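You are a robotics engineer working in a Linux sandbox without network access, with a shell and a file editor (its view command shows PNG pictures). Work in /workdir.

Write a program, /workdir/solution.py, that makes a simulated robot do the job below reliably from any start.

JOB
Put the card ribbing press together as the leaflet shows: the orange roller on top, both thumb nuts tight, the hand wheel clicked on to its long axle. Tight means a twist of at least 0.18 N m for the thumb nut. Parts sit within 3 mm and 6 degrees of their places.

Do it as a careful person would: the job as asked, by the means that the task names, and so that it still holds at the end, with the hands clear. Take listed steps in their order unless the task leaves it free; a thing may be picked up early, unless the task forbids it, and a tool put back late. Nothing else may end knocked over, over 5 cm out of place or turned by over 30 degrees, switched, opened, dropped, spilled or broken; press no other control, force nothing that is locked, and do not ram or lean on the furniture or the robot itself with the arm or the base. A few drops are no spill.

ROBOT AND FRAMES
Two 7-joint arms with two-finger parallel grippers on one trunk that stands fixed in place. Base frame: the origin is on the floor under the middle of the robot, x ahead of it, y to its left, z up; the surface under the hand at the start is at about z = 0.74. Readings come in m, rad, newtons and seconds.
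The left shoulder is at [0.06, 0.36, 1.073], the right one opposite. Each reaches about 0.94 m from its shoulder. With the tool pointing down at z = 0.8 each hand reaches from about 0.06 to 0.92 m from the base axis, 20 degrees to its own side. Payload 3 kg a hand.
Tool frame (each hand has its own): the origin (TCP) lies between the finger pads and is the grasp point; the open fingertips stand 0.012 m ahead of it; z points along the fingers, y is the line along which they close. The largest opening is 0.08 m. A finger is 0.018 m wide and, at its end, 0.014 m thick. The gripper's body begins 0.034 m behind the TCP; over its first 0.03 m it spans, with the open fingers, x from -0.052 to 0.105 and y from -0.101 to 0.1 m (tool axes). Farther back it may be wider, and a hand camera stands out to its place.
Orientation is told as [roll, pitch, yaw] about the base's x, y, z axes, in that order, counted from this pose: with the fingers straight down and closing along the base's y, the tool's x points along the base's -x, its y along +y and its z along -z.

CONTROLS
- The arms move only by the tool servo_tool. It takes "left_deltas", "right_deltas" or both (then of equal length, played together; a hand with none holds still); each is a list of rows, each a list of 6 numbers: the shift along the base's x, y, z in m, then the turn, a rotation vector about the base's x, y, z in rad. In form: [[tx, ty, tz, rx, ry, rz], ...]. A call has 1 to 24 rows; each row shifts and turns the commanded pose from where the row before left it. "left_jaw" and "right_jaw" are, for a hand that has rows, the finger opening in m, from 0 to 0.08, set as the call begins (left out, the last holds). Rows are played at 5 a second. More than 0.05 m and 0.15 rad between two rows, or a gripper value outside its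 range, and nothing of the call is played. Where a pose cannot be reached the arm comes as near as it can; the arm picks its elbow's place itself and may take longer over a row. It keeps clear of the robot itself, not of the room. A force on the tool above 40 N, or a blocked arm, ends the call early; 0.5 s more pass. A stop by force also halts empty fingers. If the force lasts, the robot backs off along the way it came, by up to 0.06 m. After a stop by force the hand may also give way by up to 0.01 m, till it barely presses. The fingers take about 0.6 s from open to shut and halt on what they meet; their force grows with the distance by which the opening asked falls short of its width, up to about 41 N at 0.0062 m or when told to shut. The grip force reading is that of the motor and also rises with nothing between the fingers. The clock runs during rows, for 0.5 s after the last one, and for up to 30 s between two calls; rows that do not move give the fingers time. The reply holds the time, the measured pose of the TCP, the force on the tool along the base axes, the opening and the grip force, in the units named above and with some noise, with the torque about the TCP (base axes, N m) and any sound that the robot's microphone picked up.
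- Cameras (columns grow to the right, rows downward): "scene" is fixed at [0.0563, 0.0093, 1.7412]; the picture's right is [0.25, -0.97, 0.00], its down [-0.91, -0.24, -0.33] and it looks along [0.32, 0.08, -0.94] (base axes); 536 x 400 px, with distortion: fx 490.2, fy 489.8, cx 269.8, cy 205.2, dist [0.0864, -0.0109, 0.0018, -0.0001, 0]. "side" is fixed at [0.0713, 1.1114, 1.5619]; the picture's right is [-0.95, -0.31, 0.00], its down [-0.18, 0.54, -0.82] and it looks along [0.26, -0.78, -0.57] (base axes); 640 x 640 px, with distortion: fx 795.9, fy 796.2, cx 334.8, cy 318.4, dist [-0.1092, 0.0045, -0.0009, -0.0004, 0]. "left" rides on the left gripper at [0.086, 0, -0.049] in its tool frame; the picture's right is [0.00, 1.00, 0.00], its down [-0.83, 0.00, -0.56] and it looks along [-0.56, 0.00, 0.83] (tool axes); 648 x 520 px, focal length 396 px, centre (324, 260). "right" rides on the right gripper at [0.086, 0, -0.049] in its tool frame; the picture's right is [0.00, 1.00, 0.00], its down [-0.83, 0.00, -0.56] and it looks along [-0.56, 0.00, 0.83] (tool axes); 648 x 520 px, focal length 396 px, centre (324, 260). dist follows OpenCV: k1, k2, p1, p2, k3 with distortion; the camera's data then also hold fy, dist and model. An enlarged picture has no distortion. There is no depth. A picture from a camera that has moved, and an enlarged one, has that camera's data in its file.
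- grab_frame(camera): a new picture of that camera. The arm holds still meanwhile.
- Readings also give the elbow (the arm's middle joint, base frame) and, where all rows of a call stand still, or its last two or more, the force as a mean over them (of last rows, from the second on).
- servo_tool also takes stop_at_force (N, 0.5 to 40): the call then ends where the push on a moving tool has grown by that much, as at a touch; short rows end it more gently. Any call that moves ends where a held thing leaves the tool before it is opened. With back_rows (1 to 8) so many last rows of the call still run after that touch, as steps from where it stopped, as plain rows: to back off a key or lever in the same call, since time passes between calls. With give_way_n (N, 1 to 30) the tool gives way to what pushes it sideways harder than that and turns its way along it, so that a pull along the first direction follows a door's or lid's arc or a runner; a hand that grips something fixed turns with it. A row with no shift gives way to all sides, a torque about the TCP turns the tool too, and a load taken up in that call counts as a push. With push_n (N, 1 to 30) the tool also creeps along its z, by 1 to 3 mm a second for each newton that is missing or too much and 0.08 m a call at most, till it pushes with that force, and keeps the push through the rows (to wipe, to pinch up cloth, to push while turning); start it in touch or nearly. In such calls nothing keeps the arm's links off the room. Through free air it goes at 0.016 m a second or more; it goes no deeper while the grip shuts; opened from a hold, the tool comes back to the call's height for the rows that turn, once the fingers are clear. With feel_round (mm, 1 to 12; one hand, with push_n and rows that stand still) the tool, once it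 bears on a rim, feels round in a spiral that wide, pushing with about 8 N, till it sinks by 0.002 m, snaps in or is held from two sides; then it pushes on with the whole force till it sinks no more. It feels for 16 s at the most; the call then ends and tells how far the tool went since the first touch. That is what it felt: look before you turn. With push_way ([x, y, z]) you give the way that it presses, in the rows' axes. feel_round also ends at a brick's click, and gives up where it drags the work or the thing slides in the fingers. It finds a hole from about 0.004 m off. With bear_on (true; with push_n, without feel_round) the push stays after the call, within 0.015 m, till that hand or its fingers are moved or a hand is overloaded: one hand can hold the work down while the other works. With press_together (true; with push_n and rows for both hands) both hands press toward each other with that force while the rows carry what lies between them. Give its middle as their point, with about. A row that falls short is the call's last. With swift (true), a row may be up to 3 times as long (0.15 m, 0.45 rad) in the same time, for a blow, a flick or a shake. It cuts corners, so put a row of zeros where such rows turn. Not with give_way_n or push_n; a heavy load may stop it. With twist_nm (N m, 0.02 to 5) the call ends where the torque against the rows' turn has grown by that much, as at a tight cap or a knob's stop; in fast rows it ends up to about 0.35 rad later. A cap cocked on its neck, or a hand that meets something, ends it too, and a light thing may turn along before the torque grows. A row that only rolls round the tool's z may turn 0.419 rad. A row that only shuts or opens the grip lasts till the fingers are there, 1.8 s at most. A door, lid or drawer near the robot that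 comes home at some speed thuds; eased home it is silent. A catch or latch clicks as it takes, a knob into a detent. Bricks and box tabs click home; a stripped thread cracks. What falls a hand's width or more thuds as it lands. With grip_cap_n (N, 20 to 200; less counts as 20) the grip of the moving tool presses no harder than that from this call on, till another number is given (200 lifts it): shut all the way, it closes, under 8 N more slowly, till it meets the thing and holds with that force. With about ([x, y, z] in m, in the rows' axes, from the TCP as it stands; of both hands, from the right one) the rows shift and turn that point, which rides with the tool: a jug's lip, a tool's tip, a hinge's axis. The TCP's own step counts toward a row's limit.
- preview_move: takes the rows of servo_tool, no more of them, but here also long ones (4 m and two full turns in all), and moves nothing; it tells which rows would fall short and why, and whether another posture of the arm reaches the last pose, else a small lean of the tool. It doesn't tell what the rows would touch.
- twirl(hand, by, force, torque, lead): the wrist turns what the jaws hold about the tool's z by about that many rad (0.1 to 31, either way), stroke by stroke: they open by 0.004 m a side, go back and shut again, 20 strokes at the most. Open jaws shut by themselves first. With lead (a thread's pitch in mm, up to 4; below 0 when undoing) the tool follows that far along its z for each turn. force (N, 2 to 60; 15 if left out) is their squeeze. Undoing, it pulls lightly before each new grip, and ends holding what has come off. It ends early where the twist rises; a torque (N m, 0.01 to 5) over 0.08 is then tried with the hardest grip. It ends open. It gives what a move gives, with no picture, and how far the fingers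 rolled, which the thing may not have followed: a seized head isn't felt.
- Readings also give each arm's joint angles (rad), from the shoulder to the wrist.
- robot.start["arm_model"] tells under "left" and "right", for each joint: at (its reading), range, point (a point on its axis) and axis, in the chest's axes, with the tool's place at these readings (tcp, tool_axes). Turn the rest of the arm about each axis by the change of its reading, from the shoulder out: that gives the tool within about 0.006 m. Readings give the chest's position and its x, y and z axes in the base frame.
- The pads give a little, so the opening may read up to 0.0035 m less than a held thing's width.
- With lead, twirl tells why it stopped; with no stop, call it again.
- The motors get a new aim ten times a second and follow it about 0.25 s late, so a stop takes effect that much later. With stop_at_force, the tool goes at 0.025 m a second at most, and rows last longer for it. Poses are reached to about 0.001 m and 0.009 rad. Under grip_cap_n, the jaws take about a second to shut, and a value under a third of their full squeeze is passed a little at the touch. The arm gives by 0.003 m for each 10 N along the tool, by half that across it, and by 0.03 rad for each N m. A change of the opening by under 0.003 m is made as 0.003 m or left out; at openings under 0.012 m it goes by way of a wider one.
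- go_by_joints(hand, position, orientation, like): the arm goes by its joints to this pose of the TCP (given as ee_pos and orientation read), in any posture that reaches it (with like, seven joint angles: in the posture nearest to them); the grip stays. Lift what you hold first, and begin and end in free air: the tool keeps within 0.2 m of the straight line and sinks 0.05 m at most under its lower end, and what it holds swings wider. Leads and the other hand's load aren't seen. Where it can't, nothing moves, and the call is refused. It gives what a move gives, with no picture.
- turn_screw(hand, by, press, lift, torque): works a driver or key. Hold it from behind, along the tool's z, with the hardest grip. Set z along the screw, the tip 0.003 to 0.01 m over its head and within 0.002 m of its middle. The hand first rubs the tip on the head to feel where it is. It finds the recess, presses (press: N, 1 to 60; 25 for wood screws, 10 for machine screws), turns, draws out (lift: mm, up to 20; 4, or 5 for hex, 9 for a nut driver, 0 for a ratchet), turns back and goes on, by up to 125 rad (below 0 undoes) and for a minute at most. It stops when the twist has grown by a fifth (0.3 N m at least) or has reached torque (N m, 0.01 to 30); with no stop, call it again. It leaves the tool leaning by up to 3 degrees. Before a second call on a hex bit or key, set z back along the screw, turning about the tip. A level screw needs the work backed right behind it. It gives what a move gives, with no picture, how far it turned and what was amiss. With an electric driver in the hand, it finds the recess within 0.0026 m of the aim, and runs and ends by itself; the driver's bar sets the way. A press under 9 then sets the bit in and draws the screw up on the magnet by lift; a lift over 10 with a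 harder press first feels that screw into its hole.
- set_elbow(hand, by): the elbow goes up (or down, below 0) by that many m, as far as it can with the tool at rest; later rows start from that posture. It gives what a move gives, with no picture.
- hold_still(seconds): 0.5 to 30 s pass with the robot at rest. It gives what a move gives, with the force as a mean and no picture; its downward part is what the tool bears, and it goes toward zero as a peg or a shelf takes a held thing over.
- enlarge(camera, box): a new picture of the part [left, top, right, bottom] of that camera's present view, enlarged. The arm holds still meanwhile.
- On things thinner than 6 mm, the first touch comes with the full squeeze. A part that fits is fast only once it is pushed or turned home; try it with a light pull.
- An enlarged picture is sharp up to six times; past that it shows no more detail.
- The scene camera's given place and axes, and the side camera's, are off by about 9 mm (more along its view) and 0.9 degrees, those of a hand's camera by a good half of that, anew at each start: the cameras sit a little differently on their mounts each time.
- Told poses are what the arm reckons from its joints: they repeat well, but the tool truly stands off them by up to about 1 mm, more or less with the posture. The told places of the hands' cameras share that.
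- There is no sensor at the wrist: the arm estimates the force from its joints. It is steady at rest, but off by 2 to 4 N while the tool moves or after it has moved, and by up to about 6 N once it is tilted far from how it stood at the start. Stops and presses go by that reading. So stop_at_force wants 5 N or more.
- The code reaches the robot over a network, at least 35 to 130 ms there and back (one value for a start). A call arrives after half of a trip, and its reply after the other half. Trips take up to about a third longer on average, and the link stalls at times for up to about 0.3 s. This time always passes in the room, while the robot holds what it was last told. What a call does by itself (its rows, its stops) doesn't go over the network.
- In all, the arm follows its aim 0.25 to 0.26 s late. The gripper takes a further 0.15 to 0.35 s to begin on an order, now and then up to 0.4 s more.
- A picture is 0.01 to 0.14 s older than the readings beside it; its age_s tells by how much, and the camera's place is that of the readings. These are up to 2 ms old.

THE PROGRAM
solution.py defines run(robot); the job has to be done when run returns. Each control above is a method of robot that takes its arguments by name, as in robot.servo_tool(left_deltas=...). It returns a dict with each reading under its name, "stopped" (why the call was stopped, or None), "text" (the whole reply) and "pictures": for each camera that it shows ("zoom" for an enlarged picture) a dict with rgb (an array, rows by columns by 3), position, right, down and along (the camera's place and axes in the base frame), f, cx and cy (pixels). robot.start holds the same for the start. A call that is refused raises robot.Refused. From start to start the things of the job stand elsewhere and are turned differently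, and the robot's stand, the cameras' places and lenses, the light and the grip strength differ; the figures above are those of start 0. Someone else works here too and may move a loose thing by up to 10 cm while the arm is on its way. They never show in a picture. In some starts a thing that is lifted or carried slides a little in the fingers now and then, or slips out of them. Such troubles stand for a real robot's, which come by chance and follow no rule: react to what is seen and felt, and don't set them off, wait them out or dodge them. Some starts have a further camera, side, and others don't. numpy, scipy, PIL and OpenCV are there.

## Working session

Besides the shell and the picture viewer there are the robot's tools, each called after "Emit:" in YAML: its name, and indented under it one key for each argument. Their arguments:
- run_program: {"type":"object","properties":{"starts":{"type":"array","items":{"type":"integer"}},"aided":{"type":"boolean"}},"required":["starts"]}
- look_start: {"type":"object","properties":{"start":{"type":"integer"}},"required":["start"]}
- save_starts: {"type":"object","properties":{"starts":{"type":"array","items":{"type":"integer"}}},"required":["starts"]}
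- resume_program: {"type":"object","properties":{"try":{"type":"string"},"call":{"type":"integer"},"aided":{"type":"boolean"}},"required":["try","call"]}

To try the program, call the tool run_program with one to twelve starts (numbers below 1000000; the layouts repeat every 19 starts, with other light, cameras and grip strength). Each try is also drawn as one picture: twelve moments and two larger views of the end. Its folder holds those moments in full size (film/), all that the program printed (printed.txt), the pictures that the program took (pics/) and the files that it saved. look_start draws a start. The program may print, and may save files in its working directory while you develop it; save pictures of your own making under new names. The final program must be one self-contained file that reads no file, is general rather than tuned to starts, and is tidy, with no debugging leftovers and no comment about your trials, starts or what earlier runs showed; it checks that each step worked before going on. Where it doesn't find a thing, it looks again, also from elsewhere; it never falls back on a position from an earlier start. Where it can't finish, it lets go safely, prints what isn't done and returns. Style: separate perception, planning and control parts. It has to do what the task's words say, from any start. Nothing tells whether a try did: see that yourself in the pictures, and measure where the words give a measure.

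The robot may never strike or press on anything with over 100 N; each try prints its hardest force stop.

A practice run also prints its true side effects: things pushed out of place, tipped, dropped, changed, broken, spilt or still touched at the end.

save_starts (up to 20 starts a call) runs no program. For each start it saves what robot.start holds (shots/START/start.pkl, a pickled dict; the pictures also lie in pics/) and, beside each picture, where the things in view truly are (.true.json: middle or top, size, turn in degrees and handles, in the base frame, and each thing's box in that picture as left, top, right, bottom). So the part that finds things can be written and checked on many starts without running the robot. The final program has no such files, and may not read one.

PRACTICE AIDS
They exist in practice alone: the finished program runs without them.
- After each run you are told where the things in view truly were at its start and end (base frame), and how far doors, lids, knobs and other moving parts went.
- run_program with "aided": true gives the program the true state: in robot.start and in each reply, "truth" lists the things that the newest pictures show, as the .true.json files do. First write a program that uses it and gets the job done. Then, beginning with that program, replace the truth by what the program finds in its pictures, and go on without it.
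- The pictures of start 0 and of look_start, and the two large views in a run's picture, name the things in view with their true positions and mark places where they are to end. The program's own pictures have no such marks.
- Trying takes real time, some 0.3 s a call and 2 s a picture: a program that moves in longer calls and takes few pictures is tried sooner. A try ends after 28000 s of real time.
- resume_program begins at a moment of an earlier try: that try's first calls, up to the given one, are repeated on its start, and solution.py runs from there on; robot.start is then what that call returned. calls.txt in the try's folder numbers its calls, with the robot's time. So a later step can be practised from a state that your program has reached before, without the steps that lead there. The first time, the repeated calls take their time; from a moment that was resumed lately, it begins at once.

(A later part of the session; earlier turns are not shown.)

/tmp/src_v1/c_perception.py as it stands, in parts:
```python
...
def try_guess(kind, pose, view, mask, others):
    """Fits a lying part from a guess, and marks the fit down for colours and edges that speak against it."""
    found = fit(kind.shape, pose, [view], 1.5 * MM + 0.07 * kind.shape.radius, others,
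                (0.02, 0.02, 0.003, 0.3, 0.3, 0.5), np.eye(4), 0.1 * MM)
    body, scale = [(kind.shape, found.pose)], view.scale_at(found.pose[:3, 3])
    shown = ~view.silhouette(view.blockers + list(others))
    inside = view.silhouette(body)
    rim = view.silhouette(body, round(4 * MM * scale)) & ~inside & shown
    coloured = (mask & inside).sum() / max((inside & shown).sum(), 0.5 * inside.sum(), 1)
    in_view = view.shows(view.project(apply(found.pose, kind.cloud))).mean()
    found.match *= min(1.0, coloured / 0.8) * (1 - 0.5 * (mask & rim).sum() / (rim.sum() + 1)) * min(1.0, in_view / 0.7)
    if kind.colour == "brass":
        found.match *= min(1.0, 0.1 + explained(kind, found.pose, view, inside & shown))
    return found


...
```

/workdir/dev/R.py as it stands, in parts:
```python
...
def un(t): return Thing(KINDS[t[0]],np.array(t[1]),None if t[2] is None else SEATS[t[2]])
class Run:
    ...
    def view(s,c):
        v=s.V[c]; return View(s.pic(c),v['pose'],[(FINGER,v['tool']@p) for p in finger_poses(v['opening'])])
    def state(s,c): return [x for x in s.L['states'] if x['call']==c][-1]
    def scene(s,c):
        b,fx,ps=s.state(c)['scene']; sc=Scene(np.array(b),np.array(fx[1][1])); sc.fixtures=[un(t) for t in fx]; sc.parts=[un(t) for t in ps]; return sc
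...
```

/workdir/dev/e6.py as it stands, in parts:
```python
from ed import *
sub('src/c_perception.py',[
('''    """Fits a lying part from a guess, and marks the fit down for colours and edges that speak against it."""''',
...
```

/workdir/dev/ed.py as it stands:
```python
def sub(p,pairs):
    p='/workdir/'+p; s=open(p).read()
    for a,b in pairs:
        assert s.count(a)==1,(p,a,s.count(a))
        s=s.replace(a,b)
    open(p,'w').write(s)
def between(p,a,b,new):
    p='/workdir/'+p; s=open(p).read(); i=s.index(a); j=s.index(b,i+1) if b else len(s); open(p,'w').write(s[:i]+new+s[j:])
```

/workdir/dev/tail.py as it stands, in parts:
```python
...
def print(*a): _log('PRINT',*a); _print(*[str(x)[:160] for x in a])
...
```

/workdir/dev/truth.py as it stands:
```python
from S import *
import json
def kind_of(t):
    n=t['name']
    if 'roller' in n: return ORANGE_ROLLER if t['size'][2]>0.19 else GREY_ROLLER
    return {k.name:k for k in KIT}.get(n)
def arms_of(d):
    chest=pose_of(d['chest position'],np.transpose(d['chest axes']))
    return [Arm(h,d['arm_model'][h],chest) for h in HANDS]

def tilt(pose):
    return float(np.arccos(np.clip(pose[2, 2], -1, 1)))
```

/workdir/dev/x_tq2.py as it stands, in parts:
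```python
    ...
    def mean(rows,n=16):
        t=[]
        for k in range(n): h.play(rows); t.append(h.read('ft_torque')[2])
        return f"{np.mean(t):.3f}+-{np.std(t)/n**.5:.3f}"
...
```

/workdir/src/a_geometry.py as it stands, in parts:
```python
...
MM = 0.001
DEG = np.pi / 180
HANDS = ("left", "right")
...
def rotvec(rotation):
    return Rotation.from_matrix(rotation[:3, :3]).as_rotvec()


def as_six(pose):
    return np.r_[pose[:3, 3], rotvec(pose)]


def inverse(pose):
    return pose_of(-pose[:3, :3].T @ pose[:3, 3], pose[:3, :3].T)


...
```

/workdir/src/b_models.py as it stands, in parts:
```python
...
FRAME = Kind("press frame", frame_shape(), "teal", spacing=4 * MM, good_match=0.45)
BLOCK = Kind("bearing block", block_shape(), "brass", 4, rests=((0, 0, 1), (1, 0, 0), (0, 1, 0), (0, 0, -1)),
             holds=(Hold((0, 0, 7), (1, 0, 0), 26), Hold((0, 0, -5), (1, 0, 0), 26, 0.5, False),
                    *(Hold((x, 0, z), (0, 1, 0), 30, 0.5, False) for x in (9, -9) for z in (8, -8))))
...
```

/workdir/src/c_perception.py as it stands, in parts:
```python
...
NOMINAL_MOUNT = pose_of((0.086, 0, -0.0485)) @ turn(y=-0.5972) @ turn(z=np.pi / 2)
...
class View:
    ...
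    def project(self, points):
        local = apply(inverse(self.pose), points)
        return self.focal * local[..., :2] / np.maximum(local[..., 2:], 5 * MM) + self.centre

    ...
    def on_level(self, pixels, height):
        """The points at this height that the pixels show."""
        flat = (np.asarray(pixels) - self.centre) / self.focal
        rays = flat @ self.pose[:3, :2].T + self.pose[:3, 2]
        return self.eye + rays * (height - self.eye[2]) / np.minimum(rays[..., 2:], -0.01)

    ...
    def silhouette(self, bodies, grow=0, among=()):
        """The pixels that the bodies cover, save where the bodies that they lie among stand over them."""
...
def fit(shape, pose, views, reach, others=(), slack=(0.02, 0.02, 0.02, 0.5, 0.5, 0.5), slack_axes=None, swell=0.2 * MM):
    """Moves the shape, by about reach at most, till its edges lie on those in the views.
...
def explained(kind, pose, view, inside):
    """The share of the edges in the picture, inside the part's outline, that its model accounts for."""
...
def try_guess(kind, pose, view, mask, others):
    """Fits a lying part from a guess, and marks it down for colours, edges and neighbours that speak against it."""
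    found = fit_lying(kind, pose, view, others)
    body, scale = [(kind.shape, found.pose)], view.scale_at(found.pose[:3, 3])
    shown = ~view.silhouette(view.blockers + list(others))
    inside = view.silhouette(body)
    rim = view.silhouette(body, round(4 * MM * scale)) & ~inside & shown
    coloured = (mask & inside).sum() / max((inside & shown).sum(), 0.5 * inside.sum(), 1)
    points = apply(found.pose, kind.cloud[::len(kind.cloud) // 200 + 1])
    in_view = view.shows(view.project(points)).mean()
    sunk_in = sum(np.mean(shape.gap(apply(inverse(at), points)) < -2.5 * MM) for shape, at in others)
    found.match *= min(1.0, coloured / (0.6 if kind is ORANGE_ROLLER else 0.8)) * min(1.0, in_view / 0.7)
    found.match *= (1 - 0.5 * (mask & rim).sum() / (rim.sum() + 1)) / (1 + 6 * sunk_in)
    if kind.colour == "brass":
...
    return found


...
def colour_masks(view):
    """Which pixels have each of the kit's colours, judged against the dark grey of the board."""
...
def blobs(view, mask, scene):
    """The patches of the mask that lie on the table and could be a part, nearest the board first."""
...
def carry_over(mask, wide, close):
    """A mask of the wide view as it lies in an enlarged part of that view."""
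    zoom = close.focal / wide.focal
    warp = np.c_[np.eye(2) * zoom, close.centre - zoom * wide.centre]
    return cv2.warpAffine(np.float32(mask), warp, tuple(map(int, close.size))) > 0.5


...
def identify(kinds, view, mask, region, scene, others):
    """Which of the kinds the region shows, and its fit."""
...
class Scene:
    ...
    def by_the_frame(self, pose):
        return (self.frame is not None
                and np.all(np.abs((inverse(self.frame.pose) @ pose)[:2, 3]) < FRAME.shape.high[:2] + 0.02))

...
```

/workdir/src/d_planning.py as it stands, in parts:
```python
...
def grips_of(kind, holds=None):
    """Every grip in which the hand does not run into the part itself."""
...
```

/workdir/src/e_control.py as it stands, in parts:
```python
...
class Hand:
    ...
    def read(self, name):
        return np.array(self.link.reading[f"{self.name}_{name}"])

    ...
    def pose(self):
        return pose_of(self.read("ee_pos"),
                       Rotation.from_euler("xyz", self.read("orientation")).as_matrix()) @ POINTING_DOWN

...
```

```bash
cd /workdir/dev; python - <<'E'
from ed import *
sub('src/c_perception.py',[("        found.match *= min(1.0, 0.1 + explained(kind, found.pose, view, inside & shown))\n",
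"        uncovered = view.silhouette(body, among=view.blockers + list(others))\n        found.match *= min(1.0, 0.1 + explained(kind, found.pose, view, uncovered))\n")])
E
cat > t_brass.py <<'E'
from R import *
import re
from multiprocessing import Pool
def one(a):
    name,c,sc_call=a; r=Run(name); sc=r.scene(sc_call); sc.parts=[p for p in sc.parts if p.seat or p.kind is FRAME or not sc.by_the_frame(p.pose)]
    close=r.view(c); w=max(k for k in r.V if k<c and r.V[k]['hand']==r.V[c]['hand'] and r.L['calls'][k-1][0]=='grab_frame'); wide=r.view(w)
    bodies=[p.body for p in sc.parts]; mask=colour_masks(wide)['brass']&~wide.silhouette([p.body for p in sc.parts if p.kind.colour=='brass'],2,among=bodies)
    B=[b[1] for b in blobs(wide,mask,sc)]
    if not B: return None
    mid=wide.project(close.on_level(close.size/2,.76))
    patch=min(B,key=lambda m:np.linalg.norm(np.argwhere(m).mean(0)[::-1]-mid)); region=carry_over(cv2.morphologyEx(np.uint8(patch),cv2.MORPH_CLOSE,np.ones((15,15),np.uint8)),wide,close)
    if not region.any(): return None
    k,f=identify([BLOCK],close,carry_over(mask,wide,close),region,sc,[b for b in bodies if close.silhouette([b]).any()])
    return f.match,f.pose[:3,3]
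for name,lo,hi,scc,true in (('040_start167',86,168,168,(.579,-.037,.777)),('035_start114',182,215,215,(.512,.148,.788)),('035_start114',280,420,273,(.513,.158,.781))):
    cs=[int(c) for c,x,y in re.findall(r'\[(\d+) \d+s\] identify bearing block m=\S+ at \[ *(\S+) +(\S+)',open(f'../runs/{name}/dev.txt').read()) if lo<=int(c)<=hi and abs(float(y)-true[1]*1000)<200]
    with Pool(4) as p: res=[x for x in p.map(one,[(name,c,scc) for c in cs]) if x]
    print(name,'right',sorted(round(m,2) for m,q in res if np.linalg.norm(q-true)<.005),'wrong',sorted(round(float(m),2) for m,q in res if np.linalg.norm(q-true)>=.005)[-6:])
E
timeout 560 python t_brass.py | sed 's/np.float64//g'
```

```text
040_start167 right [(0.7), (0.78), (0.78), (0.8), (0.82), (0.84), (0.85), (0.85), (0.86), (0.86), (0.86), (0.87), (0.88), (0.88), (0.89), (0.9), (0.9), (0.91), (0.92), (0.94), (0.96)] wrong [0.08, 0.11, 0.16, 0.26, 0.27, 0.31]
035_start114 right [(0.82), (0.83), (0.92), (0.92)] wrong [0.05, 0.18, 0.83, 0.88, 0.93, 0.96]
035_start114 right [] wrong [0.49, 0.52, 0.53, 0.56, 0.75, 0.92]
```

```bash
cd /workdir/dev; cat > t_169.py <<'E'
from R import *
for name in ('040_start169','038_start150'):
  r=Run(name)
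  for h in (0,1): print(name,HANDS[h],'mount',np.round(as_six(inverse(NOMINAL_MOUNT)@np.array(r.state(30)['hands'][h][0]))*[1e3,1e3,1e3,57,57,57],1))
  for c in sorted(r.V):
    st=r.state(c-1)['hands'][HANDS.index(r.V[c]['hand'])]; l=st[1] and un(st[1])
    if not l or l.kind is not BLOCK or c>330 or not np.allclose(l.pose,inverse(grips_of(BLOCK)[st[2]].tool)): continue
    tool=r.V[c]['tool']; v=r.view(c); p=tool@l.pose; out=[]
    for k in range(8):
        f=fit(BLOCK.shape,p,[v],2.5*MM,(),(0.002,0.0005,0.002,0.01,0.05,0.01),tool); p=f.pose
        q=inverse(tool)@p
        if k in(0,7): out.append(f"{f.match:.2f} {np.round((q-l.pose)[:3,3]*1000,1)} {np.round(rotvec(q@inverse(l.pose))/DEG,1)}")
    print(c,r.V[c]['hand'][0],*out)
E
python t_169.py
```

```text
040_start169 left mount [-0.4 -0.   2.5  0.   0.2 -0.3]
040_start169 right mount [-4.1 -2.4 10.1 -0.1 -0.2 -0.3]
43 l 0.84 [ 0.7 -0.  -1.1] [-0.   0.7 -0.1] 0.83 [ 0.8  0.  -1.2] [-0.1  0.9 -0.3]
59 l 0.88 [-0.2 -0.1  0.4] [ 0.1 -0.1 -0.2] 0.88 [-0.3 -0.   0.4] [-0.  -0.2 -0.5]
133 r 0.92 [-0.1  0.1 -0.9] [-0.2  0.2  0. ] 0.95 [-0.2  0.2 -0.8] [-0.9  0.2 -0.7]
148 r 0.87 [ 0.4  0.  -0.5] [-0.2 -1.3  0. ] 0.85 [ 0.4  0.1 -0.7] [-0.4 -1.8 -0.2]
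204 r 0.90 [-0.6 -0.  -0.3] [ 0.1 -0.6 -0. ] 0.90 [-0.6 -0.  -0.4] [ 0. -1.  0.]
259 r 0.90 [-0.3 -0.1 -0. ] [-0.1 -0.3 -0. ] 0.90 [-0.4 -0.1 -0.1] [-0.1 -0.3 -0.1]
282 l 0.86 [ 0.7 -0.   0.9] [-0.   1.6  0. ] 0.87 [ 0.7 -0.   0.9] [-0.1  1.7  0.1]
297 l 0.88 [-0.6  0.   0.1] [-0.  -0.5 -0.1] 0.88 [-0.6  0.1  0.1] [-0.1 -0.7 -0.2]
314 r 0.84 [-0.1  0.  -0.1] [-0.2  0.5  0.1] 0.84 [-0.1 -0.   0. ] [-0.1  1.   0.2]
038_start150 left mount [-1.6  2.1 -2.3  0.2  0.2 -0.2]
038_start150 right mount [-0.1 -0.4 -0.7  0.3 -0.3 -0. ]
43 l 0.87 [ 0.5 -0.1  0.4] [ 0.1 -0.1 -0.1] 0.87 [ 0.5 -0.1  0.4] [ 0.2 -0.1 -0.1]
59 l 0.89 [-0.7 -0.1  0.2] [-0.1 -0.4 -0. ] 0.90 [-0.9 -0.   0.3] [-0.3 -0.4 -0.3]
133 r 0.84 [-0.3  0.1 -0.3] [-0.   0.9 -0.1] 0.94 [0.1 0.1 0.4] [-0.1  5.2 -0.2]
148 r 0.77 [-0.5  0.   0.2] [-0.3  0.4 -0.1] 0.77 [-0.5  0.1  0.2] [-0.5  0.4 -0.2]
166 l 0.88 [-0.1 -0.   0.3] [-0.   3.5 -0.1] 0.88 [-0.1 -0.   0.3] [-0.1  3.6 -0.3]
181 l 0.88 [-0.6 -0.   0.3] [ 0.   0.1 -0. ] 0.88 [-0.7  0.   0.4] [ 0.   0.1 -0. ]
198 r 0.81 [-0.2  0.   0.2] [-0.  -0.4  0.1] 0.81 [-0.3  0.   0.2] [-0.  -0.4  0.2]
```

```bash
cd /workdir && ls && ls runs | tail -20 && wc -l src/*.py
```

```text
dev
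dev.txt
pics
runs
shots
solution.py
src
src_bak_017
src_bak_032
start0
view
038_start152
038_start153
038_start154
038_start155
038_start156
038_start157
038_start165
039_start148
040_start158
040_start159
040_start160
040_start161
040_start162
040_start163
040_start164
040_start166
040_start167
040_start168
040_start169
040_start170
   215 src/a_geometry.py
   256 src/b_models.py
   736 src/c_perception.py
   561 src/d_planning.py
   190 src/e_control.py
   537 src/f_job.py
  2495 total
```

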